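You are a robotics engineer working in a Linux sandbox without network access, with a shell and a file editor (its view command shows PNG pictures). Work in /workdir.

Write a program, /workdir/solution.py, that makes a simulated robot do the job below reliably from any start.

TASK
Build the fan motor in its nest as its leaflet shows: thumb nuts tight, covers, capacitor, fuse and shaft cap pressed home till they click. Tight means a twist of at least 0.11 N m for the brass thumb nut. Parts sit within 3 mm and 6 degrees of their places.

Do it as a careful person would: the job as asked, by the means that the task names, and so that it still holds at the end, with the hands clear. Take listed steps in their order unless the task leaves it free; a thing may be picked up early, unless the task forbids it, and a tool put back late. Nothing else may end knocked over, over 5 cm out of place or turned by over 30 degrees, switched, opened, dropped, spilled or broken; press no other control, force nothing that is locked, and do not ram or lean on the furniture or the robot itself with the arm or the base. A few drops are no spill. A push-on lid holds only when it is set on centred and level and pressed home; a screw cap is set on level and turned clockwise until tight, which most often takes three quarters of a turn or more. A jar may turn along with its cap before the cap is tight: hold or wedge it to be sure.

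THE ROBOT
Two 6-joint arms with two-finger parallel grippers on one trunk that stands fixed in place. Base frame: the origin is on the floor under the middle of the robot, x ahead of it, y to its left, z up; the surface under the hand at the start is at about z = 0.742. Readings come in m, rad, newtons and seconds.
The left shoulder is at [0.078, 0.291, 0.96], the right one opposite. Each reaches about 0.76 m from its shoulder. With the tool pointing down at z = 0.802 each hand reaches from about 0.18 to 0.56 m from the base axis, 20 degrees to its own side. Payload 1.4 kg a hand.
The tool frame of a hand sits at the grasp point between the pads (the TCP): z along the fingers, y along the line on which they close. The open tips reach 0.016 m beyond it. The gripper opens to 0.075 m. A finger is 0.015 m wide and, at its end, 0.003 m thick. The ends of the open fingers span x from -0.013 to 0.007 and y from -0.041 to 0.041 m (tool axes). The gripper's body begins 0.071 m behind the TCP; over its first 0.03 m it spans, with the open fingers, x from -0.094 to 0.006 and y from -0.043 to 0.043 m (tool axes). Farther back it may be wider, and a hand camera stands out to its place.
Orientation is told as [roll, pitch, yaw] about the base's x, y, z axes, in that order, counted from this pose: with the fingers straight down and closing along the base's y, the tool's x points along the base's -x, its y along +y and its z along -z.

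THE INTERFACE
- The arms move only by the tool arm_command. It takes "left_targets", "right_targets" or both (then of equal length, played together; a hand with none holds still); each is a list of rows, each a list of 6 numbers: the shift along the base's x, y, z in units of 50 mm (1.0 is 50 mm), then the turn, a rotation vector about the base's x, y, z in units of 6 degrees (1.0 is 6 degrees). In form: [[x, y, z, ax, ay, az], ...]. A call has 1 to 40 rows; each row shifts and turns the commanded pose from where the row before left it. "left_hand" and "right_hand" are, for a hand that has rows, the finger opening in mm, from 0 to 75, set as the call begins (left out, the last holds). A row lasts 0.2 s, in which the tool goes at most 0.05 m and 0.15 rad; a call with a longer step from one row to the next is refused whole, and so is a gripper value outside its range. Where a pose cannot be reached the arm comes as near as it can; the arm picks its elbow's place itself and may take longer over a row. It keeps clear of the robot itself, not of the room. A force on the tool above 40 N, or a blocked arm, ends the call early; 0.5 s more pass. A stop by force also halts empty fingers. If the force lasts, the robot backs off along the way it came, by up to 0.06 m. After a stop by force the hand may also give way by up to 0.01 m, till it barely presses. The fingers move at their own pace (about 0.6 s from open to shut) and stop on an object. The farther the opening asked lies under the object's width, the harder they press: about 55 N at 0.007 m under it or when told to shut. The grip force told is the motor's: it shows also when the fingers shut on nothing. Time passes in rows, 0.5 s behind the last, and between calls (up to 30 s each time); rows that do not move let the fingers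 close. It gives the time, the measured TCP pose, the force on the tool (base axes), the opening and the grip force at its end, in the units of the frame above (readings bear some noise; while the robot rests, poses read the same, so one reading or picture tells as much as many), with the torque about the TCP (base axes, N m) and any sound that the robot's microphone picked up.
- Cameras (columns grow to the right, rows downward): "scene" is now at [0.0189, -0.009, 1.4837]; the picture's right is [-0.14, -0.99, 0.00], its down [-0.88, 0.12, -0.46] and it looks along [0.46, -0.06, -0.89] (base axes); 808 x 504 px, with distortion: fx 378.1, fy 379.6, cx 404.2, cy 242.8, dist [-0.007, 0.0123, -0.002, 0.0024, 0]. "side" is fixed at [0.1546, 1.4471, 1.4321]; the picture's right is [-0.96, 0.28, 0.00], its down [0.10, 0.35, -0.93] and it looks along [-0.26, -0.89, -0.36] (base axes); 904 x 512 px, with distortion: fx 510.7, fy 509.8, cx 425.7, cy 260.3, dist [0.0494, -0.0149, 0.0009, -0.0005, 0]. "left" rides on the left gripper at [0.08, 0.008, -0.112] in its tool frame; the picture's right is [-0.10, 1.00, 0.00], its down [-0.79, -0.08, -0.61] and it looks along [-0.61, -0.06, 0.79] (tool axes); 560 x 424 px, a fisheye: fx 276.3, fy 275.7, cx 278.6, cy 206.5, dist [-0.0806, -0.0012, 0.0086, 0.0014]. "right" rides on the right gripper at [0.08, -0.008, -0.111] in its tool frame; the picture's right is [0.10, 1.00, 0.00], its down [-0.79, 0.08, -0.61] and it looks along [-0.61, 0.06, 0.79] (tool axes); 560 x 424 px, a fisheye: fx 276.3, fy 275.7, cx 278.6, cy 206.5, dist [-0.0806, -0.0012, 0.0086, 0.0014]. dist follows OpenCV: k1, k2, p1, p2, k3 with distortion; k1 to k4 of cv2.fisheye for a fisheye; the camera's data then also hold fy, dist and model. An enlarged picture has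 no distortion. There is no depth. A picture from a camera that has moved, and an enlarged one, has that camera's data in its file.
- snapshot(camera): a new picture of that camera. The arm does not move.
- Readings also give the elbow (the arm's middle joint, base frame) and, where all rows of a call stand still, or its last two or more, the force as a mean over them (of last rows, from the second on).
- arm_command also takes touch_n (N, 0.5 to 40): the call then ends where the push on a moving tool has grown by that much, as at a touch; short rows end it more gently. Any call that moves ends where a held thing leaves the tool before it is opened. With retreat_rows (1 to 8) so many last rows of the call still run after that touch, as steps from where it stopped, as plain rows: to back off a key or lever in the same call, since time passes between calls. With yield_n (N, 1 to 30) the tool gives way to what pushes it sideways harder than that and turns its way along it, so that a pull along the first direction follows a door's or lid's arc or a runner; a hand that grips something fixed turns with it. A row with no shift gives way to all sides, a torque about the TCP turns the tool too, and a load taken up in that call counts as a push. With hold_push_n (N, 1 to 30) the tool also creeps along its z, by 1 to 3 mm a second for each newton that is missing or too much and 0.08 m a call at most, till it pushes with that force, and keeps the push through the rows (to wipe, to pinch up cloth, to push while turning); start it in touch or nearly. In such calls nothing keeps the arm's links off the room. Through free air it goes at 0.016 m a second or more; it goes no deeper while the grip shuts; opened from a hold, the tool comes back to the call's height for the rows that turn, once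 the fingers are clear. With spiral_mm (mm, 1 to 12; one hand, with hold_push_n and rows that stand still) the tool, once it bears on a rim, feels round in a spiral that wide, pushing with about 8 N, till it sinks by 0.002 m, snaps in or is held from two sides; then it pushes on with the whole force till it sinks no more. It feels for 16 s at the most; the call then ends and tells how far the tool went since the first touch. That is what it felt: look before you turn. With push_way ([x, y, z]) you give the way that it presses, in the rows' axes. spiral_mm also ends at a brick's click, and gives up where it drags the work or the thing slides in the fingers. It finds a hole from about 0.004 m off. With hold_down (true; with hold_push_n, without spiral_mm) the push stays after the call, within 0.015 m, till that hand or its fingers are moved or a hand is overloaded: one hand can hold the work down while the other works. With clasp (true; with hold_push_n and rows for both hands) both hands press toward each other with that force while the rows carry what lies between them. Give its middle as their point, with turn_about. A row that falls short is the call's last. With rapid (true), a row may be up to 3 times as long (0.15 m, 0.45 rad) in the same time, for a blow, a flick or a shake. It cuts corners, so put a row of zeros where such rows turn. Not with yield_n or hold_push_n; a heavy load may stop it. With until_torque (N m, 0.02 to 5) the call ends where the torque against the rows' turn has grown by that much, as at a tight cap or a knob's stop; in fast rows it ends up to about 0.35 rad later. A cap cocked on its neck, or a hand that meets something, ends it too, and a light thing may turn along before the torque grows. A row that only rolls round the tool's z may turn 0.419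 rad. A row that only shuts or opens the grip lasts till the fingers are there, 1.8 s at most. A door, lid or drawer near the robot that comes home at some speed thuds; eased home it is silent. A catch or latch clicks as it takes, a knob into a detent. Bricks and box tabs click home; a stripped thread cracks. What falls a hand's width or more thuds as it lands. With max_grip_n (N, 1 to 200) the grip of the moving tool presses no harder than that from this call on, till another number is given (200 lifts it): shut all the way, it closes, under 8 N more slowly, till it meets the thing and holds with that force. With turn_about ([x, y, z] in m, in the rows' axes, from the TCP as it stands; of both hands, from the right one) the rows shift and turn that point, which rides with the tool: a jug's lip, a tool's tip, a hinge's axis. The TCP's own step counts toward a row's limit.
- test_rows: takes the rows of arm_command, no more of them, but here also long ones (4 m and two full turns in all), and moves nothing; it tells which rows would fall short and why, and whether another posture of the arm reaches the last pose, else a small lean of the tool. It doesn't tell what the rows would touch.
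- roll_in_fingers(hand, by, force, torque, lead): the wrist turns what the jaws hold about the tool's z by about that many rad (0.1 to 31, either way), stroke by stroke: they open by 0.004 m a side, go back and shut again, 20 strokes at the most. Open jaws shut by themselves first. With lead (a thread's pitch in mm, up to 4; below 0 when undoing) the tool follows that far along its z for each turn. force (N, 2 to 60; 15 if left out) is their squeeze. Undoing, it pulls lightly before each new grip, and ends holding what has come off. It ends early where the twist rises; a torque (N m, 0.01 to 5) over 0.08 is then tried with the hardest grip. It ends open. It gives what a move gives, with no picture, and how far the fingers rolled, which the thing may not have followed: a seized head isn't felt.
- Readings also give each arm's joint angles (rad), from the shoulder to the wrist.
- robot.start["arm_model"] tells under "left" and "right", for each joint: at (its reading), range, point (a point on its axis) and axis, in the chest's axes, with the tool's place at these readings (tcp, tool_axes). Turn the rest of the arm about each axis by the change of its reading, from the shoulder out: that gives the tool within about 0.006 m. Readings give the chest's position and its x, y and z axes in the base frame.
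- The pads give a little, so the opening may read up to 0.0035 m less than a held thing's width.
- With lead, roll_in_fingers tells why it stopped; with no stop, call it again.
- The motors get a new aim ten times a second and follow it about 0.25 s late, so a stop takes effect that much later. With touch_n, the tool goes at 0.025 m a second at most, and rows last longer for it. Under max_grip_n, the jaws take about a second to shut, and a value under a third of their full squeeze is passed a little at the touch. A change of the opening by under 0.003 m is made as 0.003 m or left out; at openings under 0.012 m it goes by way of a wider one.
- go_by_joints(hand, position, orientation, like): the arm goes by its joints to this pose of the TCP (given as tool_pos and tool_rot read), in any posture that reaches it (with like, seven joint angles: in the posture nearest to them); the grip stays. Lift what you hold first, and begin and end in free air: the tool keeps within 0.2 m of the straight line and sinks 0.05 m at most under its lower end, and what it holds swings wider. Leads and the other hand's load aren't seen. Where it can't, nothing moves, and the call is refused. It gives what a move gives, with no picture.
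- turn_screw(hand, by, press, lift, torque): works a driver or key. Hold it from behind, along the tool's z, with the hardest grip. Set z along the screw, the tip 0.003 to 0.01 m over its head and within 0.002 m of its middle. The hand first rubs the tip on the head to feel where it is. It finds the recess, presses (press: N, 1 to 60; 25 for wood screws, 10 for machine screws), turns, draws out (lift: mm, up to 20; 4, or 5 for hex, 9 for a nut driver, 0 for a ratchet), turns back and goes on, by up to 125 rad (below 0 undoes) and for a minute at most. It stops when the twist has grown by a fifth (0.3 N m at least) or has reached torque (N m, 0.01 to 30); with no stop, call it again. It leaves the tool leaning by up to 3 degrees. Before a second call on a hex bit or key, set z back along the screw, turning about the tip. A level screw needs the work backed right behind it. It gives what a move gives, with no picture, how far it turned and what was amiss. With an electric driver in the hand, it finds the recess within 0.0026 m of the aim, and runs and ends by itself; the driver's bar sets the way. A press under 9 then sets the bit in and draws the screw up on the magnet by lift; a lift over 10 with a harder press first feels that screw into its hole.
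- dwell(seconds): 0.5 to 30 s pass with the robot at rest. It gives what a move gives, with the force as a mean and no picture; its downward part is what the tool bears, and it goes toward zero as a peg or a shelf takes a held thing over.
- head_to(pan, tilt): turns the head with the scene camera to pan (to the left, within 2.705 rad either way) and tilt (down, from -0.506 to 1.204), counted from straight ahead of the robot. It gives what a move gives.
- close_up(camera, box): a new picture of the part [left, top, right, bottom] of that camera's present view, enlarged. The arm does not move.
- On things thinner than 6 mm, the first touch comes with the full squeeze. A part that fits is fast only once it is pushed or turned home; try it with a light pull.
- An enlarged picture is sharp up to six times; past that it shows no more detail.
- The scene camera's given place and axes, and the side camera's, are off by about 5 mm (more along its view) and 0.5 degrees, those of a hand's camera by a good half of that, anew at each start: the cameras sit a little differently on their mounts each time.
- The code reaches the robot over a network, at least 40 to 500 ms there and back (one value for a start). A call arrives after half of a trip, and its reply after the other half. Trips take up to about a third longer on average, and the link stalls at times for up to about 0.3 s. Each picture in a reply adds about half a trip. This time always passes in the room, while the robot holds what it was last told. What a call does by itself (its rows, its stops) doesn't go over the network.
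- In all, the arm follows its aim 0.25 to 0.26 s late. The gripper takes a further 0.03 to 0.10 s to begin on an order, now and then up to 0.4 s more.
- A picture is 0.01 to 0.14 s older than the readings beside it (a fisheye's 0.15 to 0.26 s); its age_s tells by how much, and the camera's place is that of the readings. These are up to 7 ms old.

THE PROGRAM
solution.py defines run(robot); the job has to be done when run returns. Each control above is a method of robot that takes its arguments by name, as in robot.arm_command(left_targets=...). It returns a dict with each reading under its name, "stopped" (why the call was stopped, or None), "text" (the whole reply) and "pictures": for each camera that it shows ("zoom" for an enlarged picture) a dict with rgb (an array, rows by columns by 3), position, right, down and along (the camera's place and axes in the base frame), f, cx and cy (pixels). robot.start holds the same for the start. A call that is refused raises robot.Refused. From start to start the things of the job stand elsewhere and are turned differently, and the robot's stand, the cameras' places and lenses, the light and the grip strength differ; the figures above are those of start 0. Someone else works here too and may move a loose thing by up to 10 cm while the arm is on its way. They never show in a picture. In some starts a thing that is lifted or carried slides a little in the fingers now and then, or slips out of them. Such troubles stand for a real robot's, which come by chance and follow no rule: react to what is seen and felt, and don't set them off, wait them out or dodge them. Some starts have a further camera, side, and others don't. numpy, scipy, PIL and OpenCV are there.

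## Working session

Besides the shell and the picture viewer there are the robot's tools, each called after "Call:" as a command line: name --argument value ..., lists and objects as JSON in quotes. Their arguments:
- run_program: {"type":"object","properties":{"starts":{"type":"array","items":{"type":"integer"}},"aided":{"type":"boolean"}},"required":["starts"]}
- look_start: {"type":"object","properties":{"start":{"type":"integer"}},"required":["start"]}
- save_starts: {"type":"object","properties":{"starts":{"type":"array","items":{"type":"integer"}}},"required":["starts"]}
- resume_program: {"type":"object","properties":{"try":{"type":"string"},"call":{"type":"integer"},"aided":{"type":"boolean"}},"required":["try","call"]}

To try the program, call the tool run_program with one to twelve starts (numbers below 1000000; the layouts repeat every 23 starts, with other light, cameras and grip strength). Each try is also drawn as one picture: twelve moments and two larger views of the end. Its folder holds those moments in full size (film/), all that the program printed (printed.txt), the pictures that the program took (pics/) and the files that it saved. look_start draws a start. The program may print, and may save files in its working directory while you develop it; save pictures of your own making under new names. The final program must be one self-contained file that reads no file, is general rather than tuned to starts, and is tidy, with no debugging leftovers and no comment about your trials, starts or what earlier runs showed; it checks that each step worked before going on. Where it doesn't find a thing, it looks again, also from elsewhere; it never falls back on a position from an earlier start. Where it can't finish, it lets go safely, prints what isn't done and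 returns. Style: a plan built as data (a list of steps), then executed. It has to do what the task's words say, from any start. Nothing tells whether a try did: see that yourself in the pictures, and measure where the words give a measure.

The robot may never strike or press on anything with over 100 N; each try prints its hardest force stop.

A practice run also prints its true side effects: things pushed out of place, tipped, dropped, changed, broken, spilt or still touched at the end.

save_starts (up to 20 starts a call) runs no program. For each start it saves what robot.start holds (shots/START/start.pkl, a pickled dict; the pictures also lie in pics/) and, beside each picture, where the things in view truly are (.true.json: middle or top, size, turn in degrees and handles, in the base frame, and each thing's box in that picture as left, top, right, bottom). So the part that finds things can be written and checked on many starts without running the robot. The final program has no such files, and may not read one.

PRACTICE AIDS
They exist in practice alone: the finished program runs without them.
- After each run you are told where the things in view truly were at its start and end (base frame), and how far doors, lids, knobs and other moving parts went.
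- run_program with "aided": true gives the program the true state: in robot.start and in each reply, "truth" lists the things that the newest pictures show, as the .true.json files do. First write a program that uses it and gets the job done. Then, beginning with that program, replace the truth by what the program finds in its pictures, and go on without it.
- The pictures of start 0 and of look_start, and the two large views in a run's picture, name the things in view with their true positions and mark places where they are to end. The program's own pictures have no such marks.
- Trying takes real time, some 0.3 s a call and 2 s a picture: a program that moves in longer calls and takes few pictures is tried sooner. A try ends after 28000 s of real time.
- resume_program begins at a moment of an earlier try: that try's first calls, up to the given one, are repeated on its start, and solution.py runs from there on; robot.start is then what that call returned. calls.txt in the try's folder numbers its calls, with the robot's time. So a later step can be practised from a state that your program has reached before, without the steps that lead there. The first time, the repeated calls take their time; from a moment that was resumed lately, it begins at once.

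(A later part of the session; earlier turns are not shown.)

Call:
run_program --starts '[120,122,123,125,126,127,129,130,131,132,133,134]'

```text
start 120: the program ran to its end; ended at 903 s after 415 calls; force stops 0; side effects: none; picture: runs/038_start120/film.png
truly, at the start (base frame, m): stator middle [0.464, -0.129, 0.763], turned 150.0 degrees; rotor middle [0.473, -0.407, 0.809], turned -87.0 degrees; front motor shield middle [0.371, -0.5, 0.756], turned 88.0 degrees; bronze bush middle [0.244, -0.21, 0.752], turned 135.0 degrees; felt ring middle [0.215, -0.105, 0.75], turned -11.0 degrees; red spacer middle [0.472, -0.291, 0.748], turned -45.0 degrees; bronze bush middle [0.185, -0.378, 0.752], turned 108.0 degrees; felt ring middle [0.344, -0.082, 0.75], turned 122.0 degrees; red spacer middle [0.188, -0.228, 0.748], turned -141.0 degrees; brass thumb nut middle [0.265, -0.44, 0.749], turned 103.0 degrees; brass thumb nut middle [0.219, -0.157, 0.749], turned -162.0 degrees; brass thumb nut middle [0.33, -0.431, 0.749], turned 33.0 degrees; brass thumb nut middle [0.22, -0.421, 0.749], turned -81.0 degrees; black bearing cover middle [0.294, -0.199, 0.754], turned -83.0 degrees; blue bearing cover middle [0.242, -0.306, 0.754], turned 90.0 degrees; black capacitor middle [0.294, -0.379, 0.751], turned -66.0 degrees
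truly, at the end (base frame, m): stator middle [0.389, -0.284, 0.801], turned 180.0 degrees; rotor middle [0.39, -0.284, 0.824], turned -73.0 degrees; front motor shield middle [0.371, -0.5, 0.756], turned 88.0 degrees; bronze bush middle [0.389, -0.284, 0.765], turned 90.0 degrees; felt ring middle [0.215, -0.105, 0.75], turned -11.0 degrees; red spacer middle [0.389, -0.284, 0.784], turned -15.0 degrees; bronze bush middle [0.39, -0.284, 0.821], turned 75.0 degrees; felt ring middle [0.39, -0.284, 0.763], turned 168.0 degrees; red spacer middle [0.188, -0.228, 0.748], turned -141.0 degrees; brass thumb nut middle [0.265, -0.44, 0.749], turned 103.0 degrees; brass thumb nut middle [0.219, -0.157, 0.749], turned -162.0 degrees; brass thumb nut middle [0.33, -0.431, 0.749], turned 33.0 degrees; brass thumb nut middle [0.22, -0.421, 0.749], turned -81.0 degrees; black bearing cover middle [0.39, -0.284, 0.768], turned -69.0 degrees; blue bearing cover middle [0.242, -0.306, 0.754], turned 90.0 degrees; black capacitor middle [0.39, -0.35, 0.77], turned -89.0 degrees
GAVE UP at 17 set the spacer in call 415
done 415 calls

start 122: the program ran to its end; ended at 3297 s after 1367 calls; force stops 0; side effects: none; picture: runs/038_start122/film.png
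truly, at the start (base frame, m): stator middle [0.343, 0.156, 0.763], turned 149.0 degrees; rotor middle [0.674, 0.143, 0.764], turned 30.0 degrees; front motor shield middle [0.649, -0.065, 0.756], turned -77.0 degrees; bronze bush middle [0.537, 0.288, 0.752], turned -88.0 degrees; felt ring middle [0.275, 0.101, 0.75], turned -54.0 degrees; red spacer middle [0.443, 0.004, 0.748], turned -47.0 degrees; bronze bush middle [0.528, 0.208, 0.752], turned -28.0 degrees; felt ring middle [0.449, 0.18, 0.75], turned -55.0 degrees; red spacer middle [0.688, 0.079, 0.748], turned -126.0 degrees; brass thumb nut middle [0.638, 0.115, 0.749], turned 13.0 degrees; brass thumb nut middle [0.405, -0.061, 0.749], turned 16.0 degrees; brass thumb nut middle [0.445, -0.093, 0.749], turned -52.0 degrees; brass thumb nut middle [0.548, -0.149, 0.749], turned -31.0 degrees; black bearing cover middle [0.375, 0.017, 0.754], turned 105.0 degrees; blue bearing cover middle [0.501, -0.041, 0.754], turned -30.0 degrees; black capacitor middle [0.622, -0.169, 0.751], turned -122.0 degrees
truly, at the end (base frame, m): stator middle [0.547, 0.075, 0.801], turned 134.0 degrees; rotor middle [0.546, 0.075, 0.824], turned 43.0 degrees; front motor shield middle [0.547, 0.075, 0.824], turned -45.0 degrees; bronze bush middle [0.546, 0.076, 0.839], turned -133.0 degrees; felt ring middle [0.547, 0.076, 0.837], turned 7.0 degrees; bronze bush middle [0.547, 0.075, 0.765], turned -13.0 degrees; felt ring middle [0.548, 0.075, 0.763], turned -7.0 degrees; red spacer middle [0.547, 0.076, 0.817], turned -65.0 degrees; brass thumb nut middle [0.503, 0.075, 0.836], turned -92.0 degrees; brass thumb nut middle [0.548, 0.119, 0.836], turned 6.0 degrees; brass thumb nut middle [0.592, 0.075, 0.836],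 turned -48.0 degrees; brass thumb nut middle [0.547, 0.03, 0.836], turned -57.0 degrees; black bearing cover middle [0.547, 0.075, 0.768], turned -36.0 degrees; blue bearing cover middle [0.547, 0.075, 0.841], turned 0.0 degrees; black capacitor middle [0.594, 0.028, 0.77], turned -45.0 degrees; white thermal fuse middle [0.501, 0.122, 0.767], turned 134.0 degrees
done 1367 calls

start 123: the program ran to its end; ended at 3437 s after 1328 calls; force stops 0; side effects: none; picture: runs/038_start123/film.png
truly, at the start (base frame, m): stator middle [0.544, 0.118, 0.763], turned -114.0 degrees; rotor middle [0.611, -0.261, 0.809], turned -133.0 degrees; front motor shield middle [0.472, -0.286, 0.756], turned -108.0 degrees; bronze bush middle [0.483, 0.028, 0.752], turned 119.0 degrees; felt ring middle [0.35, 0.1, 0.75], turned 65.0 degrees; red spacer middle [0.652, 0.048, 0.748], turned 165.0 degrees; bronze bush middle [0.453, -0.067, 0.752], turned 0.0 degrees; felt ring middle [0.381, -0.299, 0.75], turned 59.0 degrees; red spacer middle [0.438, 0.09, 0.748], turned 52.0 degrees; brass thumb nut middle [0.362, -0.195, 0.749], turned 79.0 degrees; brass thumb nut middle [0.442, 0.027, 0.749], turned 154.0 degrees; brass thumb nut middle [0.565, -0.34, 0.749], turned 22.0 degrees; brass thumb nut middle [0.354, -0.096, 0.749], turned -120.0 degrees; black bearing cover middle [0.404, -0.043, 0.754], turned 84.0 degrees; blue bearing cover middle [0.427, -0.136, 0.754], turned -158.0 degrees; black capacitor middle [0.644, -0.173, 0.751], turned 63.0 degrees
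truly, at the end (base frame, m): stator middle [0.523, -0.098, 0.801], turned -180.0 degrees; rotor middle [0.522, -0.098, 0.824], turned -6.0 degrees; front motor shield middle [0.523, -0.099, 0.824], turned -180.0 degrees; bronze bush middle [0.483, 0.028, 0.752], turned 119.0 degrees; felt ring middle [0.522, -0.1, 0.763], turned -37.0 degrees; red spacer middle [0.522, -0.099, 0.784], turned 8.0 degrees; bronze bush middle [0.522, -0.099, 0.765], turned -59.0 degrees; felt ring middle [0.381, -0.299, 0.75], turned 59.0 degrees; red spacer middle [0.522, -0.098, 0.817], turned -63.0 degrees; brass thumb nut middle [0.554, -0.068, 0.84], turned 9.0 degrees; brass thumb nut middle [0.491, -0.131, 0.836], turned 21.0 degrees; brass thumb nut middle [0.467, -0.324, 0.749], turned 37.0 degrees; brass thumb nut middle [0.554, -0.131, 0.836], turned 86.0 degrees; black bearing cover middle [0.522, -0.099, 0.768], turned 9.0 degrees; blue bearing cover middle [0.392, -0.128, 0.754], turned -129.0 degrees; black capacitor middle [0.456, -0.099, 0.77], turned -180.0 degrees
GAVE UP at 24 screw the thumb nut tight call 1216
GAVE UP at 25 set the nut in call 1328
done 1328 calls

start 125: the program ran to its end; ended at 2619 s after 1036 calls; force stops 0; side effects: none; picture: runs/038_start125/film.png
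truly, at the start (base frame, m): stator middle [0.358, 0.04, 0.763], turned -136.0 degrees; rotor middle [0.636, -0.033, 0.809], turned -45.0 degrees; front motor shield middle [0.592, -0.238, 0.756], turned 131.0 degrees; bronze bush middle [0.258, 0.015, 0.752], turned -34.0 degrees; felt ring middle [0.419, -0.169, 0.75], turned 172.0 degrees; red spacer middle [0.529, 0.084, 0.748], turned 102.0 degrees; bronze bush middle [0.443, 0.229, 0.752], turned 42.0 degrees; felt ring middle [0.308, -0.049, 0.75], turned 89.0 degrees; red spacer middle [0.436, -0.072, 0.748], turned -130.0 degrees; brass thumb nut middle [0.496, -0.29, 0.749], turned 75.0 degrees; brass thumb nut middle [0.519, -0.181, 0.749], turned -43.0 degrees; brass thumb nut middle [0.643, -0.158, 0.749], turned -153.0 degrees; brass thumb nut middle [0.609, 0.057, 0.749], turned -102.0 degrees; black bearing cover middle [0.476, -0.224, 0.754], turned 47.0 degrees; blue bearing cover middle [0.478, 0.122, 0.754], turned 143.0 degrees; black capacitor middle [0.367, -0.112, 0.751], turned -135.0 degrees
truly, at the end (base frame, m): stator middle [0.511, -0.032, 0.801], turned -135.0 degrees; rotor middle [0.512, -0.032, 0.824], turned -30.0 degrees; front motor shield middle [0.512, -0.032, 0.824], turned 135.0 degrees; bronze bush middle [0.512, -0.032, 0.765], turned -109.0 degrees; felt ring middle [0.512, -0.032, 0.763], turned 145.0 degrees; red spacer middle [0.511, -0.032, 0.817], turned 117.0 degrees; bronze bush middle [0.511, -0.032, 0.839], turned 27.0 degrees; felt ring middle [0.512, -0.032, 0.837], turned 75.0 degrees; red spacer middle [0.511, -0.032, 0.784], turned -160.0 degrees; brass thumb nut middle [0.512, -0.076, 0.836], turned 46.0 degrees; brass thumb nut middle [0.512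, 0.013, 0.836], turned -53.0 degrees; brass thumb nut middle [0.467, -0.032, 0.836], turned 175.0 degrees; brass thumb nut middle [0.556, -0.032, 0.836], turned -127.0 degrees; black bearing cover middle [0.512, -0.032, 0.768], turned 3.0 degrees; blue bearing cover middle [0.512, -0.032, 0.841], turned 113.0 degrees; black capacitor middle [0.558, -0.078, 0.77], turned 135.0 degrees
done 1036 calls

start 126: the program ran to its end; ended at 2381 s after 895 calls; force stops 0; side effects: none; picture: runs/038_start126/film.png
truly, at the start (base frame, m): stator middle [0.46, 0.251, 0.763], turned -90.0 degrees; rotor middle [0.53, -0.242, 0.764], turned 166.0 degrees; front motor shield middle [0.455, -0.126, 0.756], turned -83.0 degrees; bronze bush middle [0.627, 0.172, 0.752], turned -173.0 degrees; felt ring middle [0.329, 0.1, 0.75], turned -54.0 degrees; red spacer middle [0.381, 0.271, 0.748], turned -121.0 degrees; bronze bush middle [0.326, -0.084, 0.752], turned 142.0 degrees; felt ring middle [0.329, 0.194, 0.75], turned 92.0 degrees; red spacer middle [0.34, 0.034, 0.748], turned 138.0 degrees; brass thumb nut middle [0.377, -0.157, 0.749], turned -131.0 degrees; brass thumb nut middle [0.416, 0.033, 0.749], turned 175.0 degrees; brass thumb nut middle [0.486, -0.053, 0.749], turned -30.0 degrees; brass thumb nut middle [0.501, -0.224, 0.749], turned 32.0 degrees; black bearing cover middle [0.392, 0.167, 0.754], turned 14.0 degrees; blue bearing cover middle [0.623, 0.01, 0.754], turned 157.0 degrees; black capacitor middle [0.334, -0.033, 0.751], turned -21.0 degrees
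truly, at the end (base frame, m): stator middle [0.489, 0.067, 0.801], turned -90.0 degrees; rotor middle [0.489, 0.066, 0.824], turned -85.0 degrees; front motor shield middle [0.49, 0.067, 0.824], turned -90.0 degrees; bronze bush middle [0.489, 0.067, 0.765], turned 156.0 degrees; felt ring middle [0.49, 0.066, 0.763], turned -144.0 degrees; red spacer middle [0.489, 0.067, 0.817], turned -168.0 degrees; bronze bush middle [0.489, 0.067, 0.839], turned -173.0 degrees; felt ring middle [0.49, 0.067, 0.837], turned 96.0 degrees; red spacer middle [0.489, 0.067, 0.784], turned 137.0 degrees; brass thumb nut middle [0.459, 0.098, 0.836], turned -134.0 degrees; brass thumb nut middle [0.521, 0.035, 0.836], turned 157.0 degrees; brass thumb nut middle [0.522, 0.098, 0.836], turned -48.0 degrees; brass thumb nut middle [0.458, 0.035, 0.836], turned 11.0 degrees; black bearing cover middle [0.49, 0.066, 0.768], turned -32.0 degrees; blue bearing cover middle [0.49, 0.067, 0.841], turned -173.0 degrees; black capacitor middle [0.489, 0.0, 0.77], turned -91.0 degrees
done 895 calls

start 127: the program ran to its end; ended at 3150 s after 1444 calls; force stops 0; side effects: none; picture: runs/038_start127/film.png
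truly, at the start (base frame, m): stator middle [0.446, 0.083, 0.763], turned 127.0 degrees; rotor middle [0.76, -0.158, 0.809], turned 172.0 degrees; front motor shield middle [0.636, -0.243, 0.756], turned -61.0 degrees; bronze bush middle [0.259, -0.015, 0.752], turned 141.0 degrees; felt ring middle [0.411, -0.194, 0.75], turned 9.0 degrees; red spacer middle [0.52, -0.308, 0.748], turned 19.0 degrees; bronze bush middle [0.59, 0.044, 0.752], turned -90.0 degrees; felt ring middle [0.38, 0.02, 0.75], turned 107.0 degrees; red spacer middle [0.48, -0.229, 0.748], turned -151.0 degrees; brass thumb nut middle [0.551, 0.076, 0.749], turned 86.0 degrees; brass thumb nut middle [0.632, -0.007, 0.749], turned -35.0 degrees; brass thumb nut middle [0.528, -0.186, 0.749], turned -69.0 degrees; black bearing cover middle [0.473, -0.144, 0.754], turned -1.0 degrees; blue bearing cover middle [0.614, -0.357, 0.754], turned 28.0 degrees; black capacitor middle [0.383, -0.122, 0.751], turned 19.0 degrees; white thermal fuse middle [0.439, -0.085, 0.749], turned -118.0 degrees
truly, at the end (base frame, m): stator middle [0.515, 0.104, 0.791], turned 137.0 degrees; rotor middle [0.515, 0.103, 0.814], turned -151.0 degrees; front motor shield middle [0.516, 0.103, 0.814], turned -43.0 degrees; bronze bush middle [0.259, -0.015, 0.752], turned 141.0 degrees; felt ring middle [0.516, 0.104, 0.753], turned -51.0 degrees; red spacer middle [0.515, 0.103, 0.807], turned 44.0 degrees; bronze bush middle [0.515, 0.103, 0.755], turned -146.0 degrees; felt ring middle [0.38, 0.02, 0.75], turned 107.0 degrees; red spacer middle [0.515, 0.104, 0.774], turned -161.0 degrees; brass thumb nut middle [0.57, 0.117, 0.749], turned -29.0 degrees; brass thumb nut middle [0.787, -0.154, 0.749],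 turned -166.0 degrees; brass thumb nut middle [0.56, 0.105, 0.826], turned -92.0 degrees; brass thumb nut middle [0.514, 0.148, 0.829], turned -122.0 degrees; black bearing cover middle [0.515, 0.104, 0.758], turned -29.0 degrees; blue bearing cover middle [0.614, -0.357, 0.754], turned 28.0 degrees; black capacitor middle [0.564, 0.059, 0.76], turned -43.0 degrees
GAVE UP at 22 screw the thumb nut tight call 1382
GAVE UP at 23 set the nut in call 1444
done 1444 calls

start 129: the program ran to its end; ended at 1008 s after 413 calls; force stops 0; side effects: none; picture: runs/038_start129/film.png
truly, at the start (base frame, m): stator middle [0.506, 0.231, 0.763], turned 48.0 degrees; rotor middle [0.749, -0.013, 0.764], turned 177.0 degrees; front motor shield middle [0.527, -0.118, 0.756], turned 47.0 degrees; bronze bush middle [0.415, 0.152, 0.752], turned 128.0 degrees; felt ring middle [0.419, 0.014, 0.75], turned 15.0 degrees; red spacer middle [0.402, 0.283, 0.748], turned 71.0 degrees; bronze bush middle [0.499, 0.072, 0.752], turned 90.0 degrees; felt ring middle [0.476, -0.004, 0.75], turned -175.0 degrees; red spacer middle [0.424, -0.187, 0.748], turned 65.0 degrees; brass thumb nut middle [0.615, -0.208, 0.749], turned 35.0 degrees; brass thumb nut middle [0.628, 0.187, 0.749], turned -111.0 degrees; brass thumb nut middle [0.37, 0.101, 0.749], turned 92.0 degrees; brass thumb nut middle [0.525, -0.009, 0.749], turned -96.0 degrees; black bearing cover middle [0.477, 0.124, 0.754], turned 0.0 degrees; blue bearing cover middle [0.69, 0.14, 0.754], turned 4.0 degrees; black capacitor middle [0.397, -0.11, 0.751], turned 105.0 degrees
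truly, at the end (base frame, m): stator middle [0.589, 0.067, 0.801], turned 90.0 degrees; rotor middle [0.756, -0.012, 0.764], turned 161.0 degrees; front motor shield middle [0.527, -0.118, 0.756], turned 47.0 degrees; bronze bush middle [0.415, 0.152, 0.752], turned 128.0 degrees; felt ring middle [0.419, 0.014, 0.75], turned 15.0 degrees; red spacer middle [0.589, 0.066, 0.784], turned 27.0 degrees; bronze bush middle [0.589, 0.067, 0.765], turned 76.0 degrees; felt ring middle [0.59, 0.066, 0.763], turned -174.0 degrees; red spacer middle [0.424, -0.187, 0.748], turned 65.0 degrees; brass thumb nut middle [0.615, -0.208, 0.749], turned 35.0 degrees; brass thumb nut middle [0.628, 0.187, 0.749], turned -111.0 degrees; brass thumb nut middle [0.365, 0.095, 0.749], turned 92.0 degrees; brass thumb nut middle [0.525, -0.009, 0.749], turned -96.0 degrees; black bearing cover middle [0.589, 0.066, 0.768], turned 14.0 degrees; blue bearing cover middle [0.69, 0.14, 0.754], turned 4.0 degrees; black capacitor middle [0.589, 0.0, 0.77], turned -90.0 degrees
GAVE UP at 16 set the rotor in call 413
done 413 calls

start 130: the program ran to its end; ended at 2684 s after 1035 calls; force stops 0; side effects: none; picture: runs/038_start130/film.png
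truly, at the start (base frame, m): stator middle [0.482, 0.192, 0.763], turned -45.0 degrees; rotor middle [0.297, -0.248, 0.809], turned -176.0 degrees; front motor shield middle [0.415, -0.2, 0.756], turned -91.0 degrees; bronze bush middle [0.582, 0.044, 0.752], turned 1.0 degrees; felt ring middle [0.301, 0.161, 0.75], turned -62.0 degrees; red spacer middle [0.299, -0.1, 0.748], turned -43.0 degrees; bronze bush middle [0.45, 0.108, 0.752], turned 124.0 degrees; felt ring middle [0.575, -0.031, 0.75], turned 145.0 degrees; red spacer middle [0.364, 0.114, 0.748], turned -115.0 degrees; brass thumb nut middle [0.556, -0.306, 0.749], turned 25.0 degrees; brass thumb nut middle [0.294, -0.216, 0.749], turned 160.0 degrees; brass thumb nut middle [0.354, -0.306, 0.749], turned 114.0 degrees; brass thumb nut middle [0.387, 0.024, 0.749], turned 6.0 degrees; black bearing cover middle [0.319, 0.047, 0.754], turned -82.0 degrees; blue bearing cover middle [0.366, -0.088, 0.754], turned 0.0 degrees; black capacitor middle [0.573, -0.155, 0.751], turned -65.0 degrees
truly, at the end (base frame, m): stator middle [0.49, -0.033, 0.801], turned 0.0 degrees; rotor middle [0.49, -0.034, 0.824], turned -147.0 degrees; front motor shield middle [0.49, -0.034, 0.824], turned -91.0 degrees; bronze bush middle [0.49, -0.034, 0.765], turned 1.0 degrees; felt ring middle [0.49, -0.034, 0.837], turned -88.0 degrees; red spacer middle [0.491, -0.034, 0.817], turned -58.0 degrees; bronze bush middle [0.49, -0.034, 0.839], turned 108.0 degrees; felt ring middle [0.49, -0.034, 0.763], turned -173.0 degrees; red spacer middle [0.49, -0.033, 0.784], turned -129.0 degrees; brass thumb nut middle [0.459, -0.002, 0.836], turned 13.0 degrees; brass thumb nut middle [0.522, -0.002, 0.836], turned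 160.0 degrees; brass thumb nut middle [0.458, -0.065, 0.836], turned 118.0 degrees; brass thumb nut middle [0.521, -0.065, 0.836], turned -37.0 degrees; black bearing cover middle [0.49, -0.034, 0.768], turned -79.0 degrees; blue bearing cover middle [0.49, -0.034, 0.841], turned 0.0 degrees; black capacitor middle [0.49, -0.1, 0.77], turned 91.0 degrees
done 1035 calls

start 131: the program ran to its end; ended at 2669 s after 1035 calls; force stops 0; side effects: none; picture: runs/038_start131/film.png
truly, at the start (base frame, m): stator middle [0.327, 0.041, 0.763], turned -38.0 degrees; rotor middle [0.436, -0.218, 0.809], turned -66.0 degrees; front motor shield middle [0.554, -0.226, 0.756], turned 129.0 degrees; bronze bush middle [0.444, 0.098, 0.752], turned -81.0 degrees; felt ring middle [0.417, 0.173, 0.75], turned 34.0 degrees; red spacer middle [0.351, -0.106, 0.748], turned 106.0 degrees; bronze bush middle [0.316, -0.057, 0.752], turned -88.0 degrees; felt ring middle [0.246, -0.009, 0.75], turned 51.0 degrees; red spacer middle [0.308, -0.134, 0.748], turned 170.0 degrees; brass thumb nut middle [0.564, 0.043, 0.749], turned -158.0 degrees; brass thumb nut middle [0.445, -0.107, 0.749], turned -122.0 degrees; brass thumb nut middle [0.599, -0.172, 0.749], turned 139.0 degrees; brass thumb nut middle [0.499, -0.15, 0.749], turned -137.0 degrees; black bearing cover middle [0.657, -0.046, 0.754], turned 74.0 degrees; blue bearing cover middle [0.378, -0.036, 0.754], turned 178.0 degrees; black capacitor middle [0.392, -0.149, 0.751], turned 46.0 degrees
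truly, at the end (base frame, m): stator middle [0.512, -0.032, 0.801], turned -45.0 degrees; rotor middle [0.511, -0.032, 0.824], turned -35.0 degrees; front motor shield middle [0.511, -0.032, 0.824], turned 135.0 degrees; bronze bush middle [0.512, -0.032, 0.765], turned -123.0 degrees; felt ring middle [0.513, -0.032, 0.763], turned 52.0 degrees; red spacer middle [0.512, -0.032, 0.784], turned 78.0 degrees; bronze bush middle [0.511, -0.032, 0.839], turned -118.0 degrees; felt ring middle [0.511, -0.032, 0.837], turned -4.0 degrees; red spacer middle [0.511, -0.031, 0.817], turned -158.0 degrees; brass thumb nut middle [0.557, -0.032, 0.836], turned -168.0 degrees; brass thumb nut middle [0.512, 0.013, 0.836], turned -147.0 degrees; brass thumb nut middle [0.512, -0.076, 0.836], turned 98.0 degrees; brass thumb nut middle [0.467, -0.032, 0.836], turned -179.0 degrees; black bearing cover middle [0.512, -0.032, 0.768], turned 134.0 degrees; blue bearing cover middle [0.511, -0.032, 0.841], turned 148.0 degrees; black capacitor middle [-0.138, -0.161, 0.055], turned 8.0 degrees
GAVE UP at 5 set the capacitor in call 123
GAVE UP at 33 set the shaft cap in call 1019
done 1035 calls

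start 132: the program ran to its end; ended at 2231 s after 873 calls; force stops 1, the hardest at 46 N; side effects: mo block was pushed out of place; picture: runs/038_start132/film.png
truly, at the start (base frame, m): stator middle [0.357, 0.084, 0.763], turned 136.0 degrees; rotor middle [0.518, -0.318, 0.809], turned -140.0 degrees; front motor shield middle [0.607, -0.152, 0.756], turned 47.0 degrees; bronze bush middle [0.39, 0.146, 0.752], turned 161.0 degrees; felt ring middle [0.529, 0.076, 0.75], turned -108.0 degrees; red spacer middle [0.655, -0.259, 0.748], turned 176.0 degrees; bronze bush middle [0.299, -0.077, 0.752], turned 132.0 degrees; felt ring middle [0.258, -0.025, 0.75], turned -36.0 degrees; red spacer middle [0.51, -0.252, 0.748], turned -141.0 degrees; brass thumb nut middle [0.471, -0.217, 0.749], turned 54.0 degrees; brass thumb nut middle [0.601, -0.327, 0.749], turned 82.0 degrees; brass thumb nut middle [0.565, -0.212, 0.749], turned 105.0 degrees; brass thumb nut middle [0.753, -0.153, 0.749], turned 66.0 degrees; black bearing cover middle [0.435, -0.166, 0.754], turned 169.0 degrees; blue bearing cover middle [0.342, -0.037, 0.754], turned -132.0 degrees; black capacitor middle [0.401, -0.085, 0.751], turned -148.0 degrees
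truly, at the end (base frame, m): stator middle [0.517, -0.024, 0.803], turned 127.0 degrees; rotor middle [0.518, -0.024, 0.827], turned -96.0 degrees; front motor shield middle [0.517, -0.024, 0.827], turned 127.0 degrees; bronze bush middle [0.516, -0.023, 0.768], turned 109.0 degrees; felt ring middle [0.517, -0.023, 0.766], turned -163.0 degrees; bronze bush middle [0.299, -0.077, 0.752], turned 132.0 degrees; felt ring middle [0.258, -0.025, 0.75], turned -36.0 degrees; red spacer middle [0.516, -0.024, 0.786], turned -147.0 degrees; brass thumb nut middle [0.524, 0.02, 0.843], turned 46.0 degrees; brass thumb nut middle [0.601, -0.327, 0.749], turned 82.0 degrees; brass thumb nut middle [0.562, -0.03, 0.837], turned 79.0 degrees; brass thumb nut middle [0.544, -0.248, 0.751], turned -10.0 degrees; black bearing cover middle [0.516, -0.023, 0.77], turned 112.0 degrees; blue bearing cover middle [0.342, -0.037, 0.754], turned -132.0 degrees; black capacitor middle [0.556, -0.076, 0.771], turned 127.0 degrees; white thermal fuse middle [0.477, 0.03, 0.772], turned -53.0 degrees
GAVE UP at 22 screw the thumb nut tight call 807
GAVE UP at 23 set the nut in call 873
done 873 calls

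start 133: the program ran to its end; ended at 3073 s after 1144 calls; force stops 0; side effects: none; picture: runs/038_start133/film.png
truly, at the start (base frame, m): stator middle [0.414, 0.257, 0.763], turned 65.0 degrees; rotor middle [0.356, -0.184, 0.809], turned -9.0 degrees; front motor shield middle [0.389, -0.078, 0.756], turned -101.0 degrees; bronze bush middle [0.298, 0.255, 0.752], turned 101.0 degrees; felt ring middle [0.414, 0.03, 0.75], turned -94.0 degrees; red spacer middle [0.301, 0.099, 0.748], turned 35.0 degrees; bronze bush middle [0.508, 0.226, 0.752], turned 100.0 degrees; felt ring middle [0.582, 0.209, 0.75], turned -102.0 degrees; red spacer middle [0.345, 0.0, 0.748], turned 67.0 degrees; brass thumb nut middle [0.607, 0.091, 0.749], turned 86.0 degrees; brass thumb nut middle [0.305, 0.005, 0.749], turned 155.0 degrees; brass thumb nut middle [0.388, 0.161, 0.749], turned -72.0 degrees; brass thumb nut middle [0.332, 0.195, 0.749], turned 126.0 degrees; black bearing cover middle [0.399, 0.103, 0.754], turned -41.0 degrees; blue bearing cover middle [0.579, -0.042, 0.754], turned -178.0 degrees; black capacitor middle [0.283, -0.057, 0.751], turned -180.0 degrees
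truly, at the end (base frame, m): stator middle [0.489, 0.066, 0.801], turned 90.0 degrees; rotor middle [0.489, 0.066, 0.824], turned 5.0 degrees; front motor shield middle [0.489, 0.066, 0.824], turned -90.0 degrees; bronze bush middle [0.489, 0.066, 0.839], turned 116.0 degrees; felt ring middle [0.49, 0.066, 0.763], turned -99.0 degrees; red spacer middle [0.489, 0.066, 0.817], turned 50.0 degrees; bronze bush middle [0.489, 0.066, 0.765], turned 69.0 degrees; felt ring middle [0.489, 0.065, 0.837], turned -121.0 degrees; red spacer middle [0.49, 0.066, 0.784], turned 68.0 degrees; brass thumb nut middle [0.521, 0.034, 0.836], turned 76.0 degrees; brass thumb nut middle [0.458, 0.098, 0.836], turned 128.0 degrees; brass thumb nut middle [0.521, 0.097, 0.836], turned -110.0 degrees; brass thumb nut middle [0.458, 0.035, 0.836], turned 99.0 degrees; black bearing cover middle [0.49, 0.066, 0.768], turned 170.0 degrees; blue bearing cover middle [0.489, 0.066, 0.841], turned -179.0 degrees; black capacitor middle [0.489, 0.0, 0.77], turned 89.0 degrees
done 1144 calls

start 134: the program ran to its end; ended at 959 s after 468 calls; force stops 0; side effects: none; picture: runs/038_start134/film.png
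truly, at the start (base frame, m): stator middle [0.453, 0.304, 0.763], turned 54.0 degrees; rotor middle [0.778, 0.018, 0.809], turned 125.0 degrees; front motor shield middle [0.648, 0.024, 0.756], turned -55.0 degrees; bronze bush middle [0.431, 0.214, 0.752], turned -35.0 degrees; felt ring middle [0.281, 0.205, 0.75], turned 135.0 degrees; red spacer middle [0.682, 0.176, 0.748], turned -28.0 degrees; bronze bush middle [0.431, 0.047, 0.752], turned -85.0 degrees; felt ring middle [0.369, 0.245, 0.75], turned -98.0 degrees; red spacer middle [0.403, 0.003, 0.748], turned 124.0 degrees; brass thumb nut middle [0.638, 0.206, 0.749], turned -12.0 degrees; brass thumb nut middle [0.664, -0.142, 0.749], turned -113.0 degrees; brass thumb nut middle [0.612, -0.136, 0.749], turned 41.0 degrees; brass thumb nut middle [0.435, -0.018, 0.749], turned -52.0 degrees; black bearing cover middle [0.303, 0.134, 0.754], turned -169.0 degrees; blue bearing cover middle [0.459, 0.107, 0.754], turned -2.0 degrees; black capacitor middle [0.545, -0.008, 0.751], turned 151.0 degrees
truly, at the end (base frame, m): stator middle [0.546, 0.146, 0.801], turned -45.0 degrees; rotor middle [0.815, -0.066, 0.765], turned -139.0 degrees; front motor shield middle [0.557, 0.309, 0.756], turned -60.0 degrees; bronze bush middle [0.546, 0.145, 0.765], turned -19.0 degrees; felt ring middle [0.281, 0.205, 0.75], turned 135.0 degrees; red spacer middle [0.547, 0.146, 0.784], turned 3.0 degrees; bronze bush middle [0.431, 0.047, 0.752], turned -85.0 degrees; felt ring middle [0.546, 0.146, 0.763], turned -6.0 degrees; red spacer middle [0.403, 0.003, 0.748], turned 124.0 degrees; brass thumb nut middle [0.638, 0.206, 0.749], turned -12.0 degrees; brass thumb nut middle [0.664, -0.142, 0.749], turned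 -113.0 degrees; brass thumb nut middle [0.612, -0.136, 0.749], turned 41.0 degrees; brass thumb nut middle [0.435, -0.018, 0.749], turned -52.0 degrees; black bearing cover middle [0.546, 0.146, 0.768], turned -79.0 degrees; blue bearing cover middle [0.459, 0.107, 0.754], turned -2.0 degrees; black capacitor middle [0.593, 0.099, 0.77], turned 135.0 degrees
GAVE UP at 16 set the rotor in call 468
done 468 calls
```

```bash
cd /workdir; for d in runs/038*; do echo $d $(tail -n 1 $d/mem.txt); done; for d in runs/038*; do echo "== $d"; grep -E "PRINT|STOPPED|OTHERWISE" $d/log.txt | cut -c1-130 | awk '{$2="";print}' | sed 's/PRINT Trouble: //' | cut -c1-75 | tr '\n' ';' ; echo; done
```

```text
runs/038_start120 17 cpu 70 peak 237
runs/038_start122 35 cpu 136 peak 249
runs/038_start123 25 cpu 192 peak 256
runs/038_start125 35 cpu 112 peak 224
runs/038_start126 35 cpu 101 peak 225
runs/038_start127 23 cpu 134 peak 248
runs/038_start129 16 cpu 67 peak 249
runs/038_start130 35 cpu 137 peak 250
runs/038_start131 35 cpu 131 peak 251
runs/038_start132 23 cpu 97 peak 253
runs/038_start133 35 cpu 132 peak 249
runs/038_start134 16 cpu 68 peak 247
== runs/038_start120
26  the fuse is not where it was;193  STOPPED stopped in row 1 (right hand): the held thing left the tool; t;339  the spacer is not where it was;348  the spacer is not where it was;380  the spacer does not sit right;410  the spacer does not sit right;
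== runs/038_start122
97  something is in the way where the capacitor was to be set down;275  STOPPED stopped in row 2 (left hand): the held thing left the tool; th;360  the spacer does not sit right;1071  STOPPED stopped in row 13 (right hand): the held thing left the tool;;1261  STOPPED stopped in row 2 (left hand): the held thing left the tool; t;
== runs/038_start123
100  the fuse does not sit right;430  the fingers do not get down to the shaft cap;508  the rotor is not where it was;519  the rotor is not where it was;530  the rotor is not where it was;1184  the hand's camera does not find the nest;1193  the hand's camera does not find the nest;1202  the hand's camera does not find the nest;1211  the hand's camera does not find the nest;1233  the hand's camera does not find the nest;1261  the hand's camera does not find the nest;1290  the hand's camera does not find the nest;1317  the hand's camera does not find the nest;
== runs/038_start125
220  STOPPED stopped in row 2 (right hand): the held thing left the tool; t;994  OTHERWISE shaft cap at [ 260.5 -203.9 7.2] tilt [-35.2 -45.2] yaw -127;
== runs/038_start126

== runs/038_start127
225  STOPPED stopped in row 2 (right hand): the held thing left the tool; t;452  the rotor does not go in;457  something is in the way where the rotor was to be set down;470  the rotor is not where it was;479  the rotor is not where it was;1350  the hand's camera does not find the nest;1359  the hand's camera does not find the nest;1368  the hand's camera does not find the nest;1377  the hand's camera does not find the nest;1402  the nut is not where it was;1410  the nut is not where it was;1417  the nut is not where it was;1439  the fingers do not get down to the nut;
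== runs/038_start129
191  STOPPED stopped in row 2 (right hand): the held thing left the tool; t;234  STOPPED stopped in row 3 (right hand): the arm was blocked; the comman;293  OTHERWISE shaft cap at [ 51.2 130.7 7.3] tilt [ 17.2 -54.7] yaw 107.6;351  the fingers do not get down to the rotor;371  the fingers did not close on the rotor;388  the fingers do not get down to the rotor;408  the fingers do not get down to the rotor;
== runs/038_start130
133  the capacitor is not where it was;260  STOPPED stopped in row 2 (right hand): the held thing left the tool; t;277  STOPPED stopped in row 2 (right hand): the held thing left the tool; t;910  STOPPED stopped in row 2 (right hand): the held thing left the tool; t;
== runs/038_start131
91  something is in the way where the capacitor was to be set down;96  something is in the way where the capacitor was to be set down;96  there is no place to put the capacitor;96  there is no place to put the capacitor;101  the hand is not free;101  there is no place to put the capacitor;101  there is no place to put the capacitor;101  there is no place to put the capacitor;105  no grasp brings the capacitor to its place;107  the capacitor is not in the fingers;109  the capacitor is not in the fingers;119  no grasp brings the capacitor to its place;174  STOPPED stopped in row 2 (left hand): the held thing left the tool; th;242  STOPPED stopped in row 4 (right hand): the held thing left the tool; t;243  stopped in row 4 (right hand): the held thing left the tool; the comma;321  the fingers did not close on the shaft cap;333  STOPPED stopped in row 7 (right hand): the held thing left the tool; t;334  stopped in row 7 (right hand): the held thing left the tool; the comma;948  STOPPED stopped in row 2 (right hand): the held thing left the tool; t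;1002  no grasp brings the shaft cap to its place;1007  no grasp brings the shaft cap to its place;1011  no grasp brings the shaft cap to its place;1015  no grasp brings the shaft cap to its place;
== runs/038_start132
220  STOPPED stopped in row 2 (left hand): the held thing left the tool; th;345  something is in the way where the stand was to be set down;774  STOPPED stopped in row 14 (left hand): the force on the tool passed it;775  stopped in row 14 (left hand): the force on the tool passed its limit ;784  the hand's camera does not find the nest;793  the hand's camera does not find the nest;802  the hand's camera does not find the nest;821  the fingers do not get down to the nut;845  the hand's camera does not find the nest;860  the nut is not where it was;868  the nut is not where it was;
== runs/038_start133
147  PRINT The fuse is seen to be down, but no click was heard.;274  the black cover is not where it was;1098  OTHERWISE shaft cap at [257.9 15.3 7.8] tilt [ 9.5 56.5] yaw -100.1;
== runs/038_start134
230  STOPPED stopped in row 1 (left hand): the held thing left the tool; th;351  the spacer does not go in;451  the fingers do not get down to the rotor;456  no grasp brings the rotor to its place;460  no grasp brings the rotor to its place;464  no grasp brings the rotor to its place;
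```

```bash
cd /workdir; cat dev/l.sh; for s in 123 127 132; do echo == $s; grep -nE "==== STEP (19|2[0-5])|TWIST|PLAN nut" runs/038_start$s/log.txt | cut -d: -f2- | cut -c1-110 | head -22; done
```

```text
#!/bin/bash
# l.sh RUN from to [grep -v pattern]
awk -v a=$2 -v b=$3 '$1+0>=a && $1+0<=b && $1~/^[0-9]+$/' /workdir/runs/$1*/log.txt | grep -Ev "${4:-zzzz}" | sed -E 's/^([0-9]+) [0-9]+s +/\1 /; s/ +/ /g; s/\[ /[/g; s/ \]/]/g; s/-0\. /0 /g; s/-0\.\]/0]/g; s/\. / /g; s/\.\]/]/g' | cut -c1-150
== 123
631 1512s ==== STEP 19 set the nut in
631 1512s PLAN nut right pitch 24>24 final True cost 2.8 open 32 goal at [31.5 31.5 92.3] tilt [0. 0.] yaw 0.0
642 1538s PLAN nut right pitch 25>25 final True cost 0.4 open 24 goal at [31.5 31.5 92.3] tilt [0. 0.] yaw 75.
653 1561s ==== STEP 20 screw the thumb nut tight
795 2057s TWIST 0.022 sweep 60 lean 48 asked 5.9 turns
858 2251s TWIST 0.270 sweep 60 lean 48 asked 4.3 turns
861 2256s ==== STEP 21 set the nut in
861 2256s PLAN nut right pitch 28>28 final True cost 3.1 open 32 goal at [-31.5  31.5  92.3] tilt [0. 0.] yaw 
876 2288s PLAN nut right pitch 29>28 final True cost 0.5 open 24 goal at [-31.5  31.5  92.3] tilt [ 0. -0.] ya
908 2344s ==== STEP 22 screw the thumb nut tight
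1027 2697s TWIST 0.220 sweep 71 lean 64 asked 8.2 turns
1030 2702s ==== STEP 23 set the nut in
1030 2702s PLAN nut right pitch 16>16 final True cost 2.6 open 32 goal at [-31.5 -31.5  92.3] tilt [-0. -0.] y
1042 2734s PLAN nut right pitch 16>16 final True cost 0.5 open 23 goal at [-31.5 -31.5  92.3] tilt [ 0. -0.] y
1061 2768s ==== STEP 24 screw the thumb nut tight
1096 2866s TWIST -0.007 sweep 101 lean 40 asked 8.7 turns
1129 2952s TWIST 0.014 sweep 101 lean 40 asked 8.0 turns
1158 3049s TWIST 0.000 sweep 101 lean 40 asked 8.4 turns
1181 3118s TWIST 0.000 sweep 101 lean 40 asked 8.2 turns
1216 3190s ==== STEP 25 set the nut in
1216 3190s PLAN nut right pitch 12>12 final True cost 2.6 open 32 goal at [ 31.5 -31.5  92.3] tilt [0. 0.] yaw
1229 3218s PLAN nut right pitch 11>11 final True cost 0.3 open 24 goal at [ 31.5 -31.5  92.3] tilt [0. 0.] yaw
== 127
581 1207s ==== STEP 19 set the nut in
581 1207s PLAN nut left pitch 48>48 final True cost 5.2 open 32 goal at [31.5 31.5 92.3] tilt [-0.  0.] yaw 0.
595 1244s PLAN nut left pitch 47>48 final True cost 1.6 open 23 goal at [31.5 31.5 92.3] tilt [-0. -0.] yaw 30
612 1272s ==== STEP 20 screw the thumb nut tight
1130 2366s TWIST 0.187 sweep 19 lean 60 asked 8.8 turns
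1147 2397s TWIST 0.302 sweep 19 lean 60 asked 10.4 turns
1164 2428s TWIST 0.297 sweep 19 lean 60 asked 15.9 turns
1182 2463s TWIST 0.210 sweep 19 lean 60 asked 15.0 turns
1199 2495s TWIST 0.330 sweep 19 lean 60 asked 14.3 turns
1216 2527s TWIST 0.215 sweep 19 lean 60 asked 15.5 turns
1233 2559s TWIST 0.292 sweep 19 lean 60 asked 14.1 turns
1236 2564s ==== STEP 21 set the nut in
1236 2564s PLAN nut right pitch 28>28 final True cost 3.0 open 32 goal at [-31.5  31.5  92.3] tilt [ 0. -0.] y
1248 2599s PLAN nut right pitch 28>28 final True cost 0.4 open 24 goal at [-31.5  31.5  92.3] tilt [ 0. -0.] y
1263 2625s ==== STEP 22 screw the thumb nut tight
1290 2717s TWIST 0.000 sweep 124 lean 64 asked 8.4 turns
1321 2796s TWIST 0.048 sweep 124 lean 64 asked 2.0 turns
1347 2878s TWIST 0.000 sweep 124 lean 64 asked 7.8 turns
1382 2950s ==== STEP 23 set the nut in
1382 2950s PLAN nut None
1399 2994s PLAN nut right pitch -10>80 final True cost 7.3 open 32 goal at [-31.5 -31.5  92.3] tilt [0. 0.] ya
1408 3008s PLAN nut None
== 132
312 745s PLAN nut None
312 745s PLAN nut None
328 791s PLAN nut None
328 791s PLAN nut None
486 1179s ==== STEP 19 set the nut in
486 1179s PLAN nut right pitch 24>24 final True cost 2.9 open 32 goal at [31.5 31.5 92.3] tilt [-0. -0.] yaw -
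496 1204s PLAN nut right pitch 24>24 final True cost 0.4 open 24 goal at [31.5 31.5 92.3] tilt [0. 0.] yaw 60.
509 1229s ==== STEP 20 screw the thumb nut tight
705 1788s TWIST 0.303 sweep 26 lean 24 asked 7.5 turns
708 1794s ==== STEP 21 set the nut in
708 1794s PLAN nut right pitch 24>24 final True cost 2.8 open 32 goal at [-31.5  31.5  92.3] tilt [-0.  0.] ya
721 1823s PLAN nut right pitch 25>25 final True cost 0.4 open 24 goal at [-31.5  31.5  92.3] tilt [ 0. -0.] ya
733 1848s ==== STEP 22 screw the thumb nut tight
760 1945s TWIST 0.000 sweep 124 lean 56 asked 8.6 turns
807 2070s ==== STEP 23 set the nut in
807 2070s PLAN nut right pitch 52>52 final True cost 6.0 open 32 goal at [-31.5 -31.5  92.3] tilt [-0.  0.] ya
826 2112s PLAN nut right pitch 56>56 final True cost 8.9 open 32 goal at [-31.5 -31.5  92.3] tilt [ 0. -0.] ya
841 2149s PLAN nut right pitch 56>56 final True cost 1.9 open 24 goal at [-31.5 -31.5  92.3] tilt [-0.  0.] ya
845 2160s PLAN nut right pitch 56>-34 final False cost 5.2 open 24 goal at [ 166.9 -125.5    8.8] tilt [ 32.8 
857 2187s PLAN nut left pitch 36>36 final True cost 3.8 open 32 goal at [-31.5 -31.5  92.3] tilt [ 0. -0.] yaw
865 2208s PLAN nut left pitch 36>36 final True cost 3.8 open 32 goal at [-31.5 -31.5  92.3] tilt [ 0. -0.] yaw
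```

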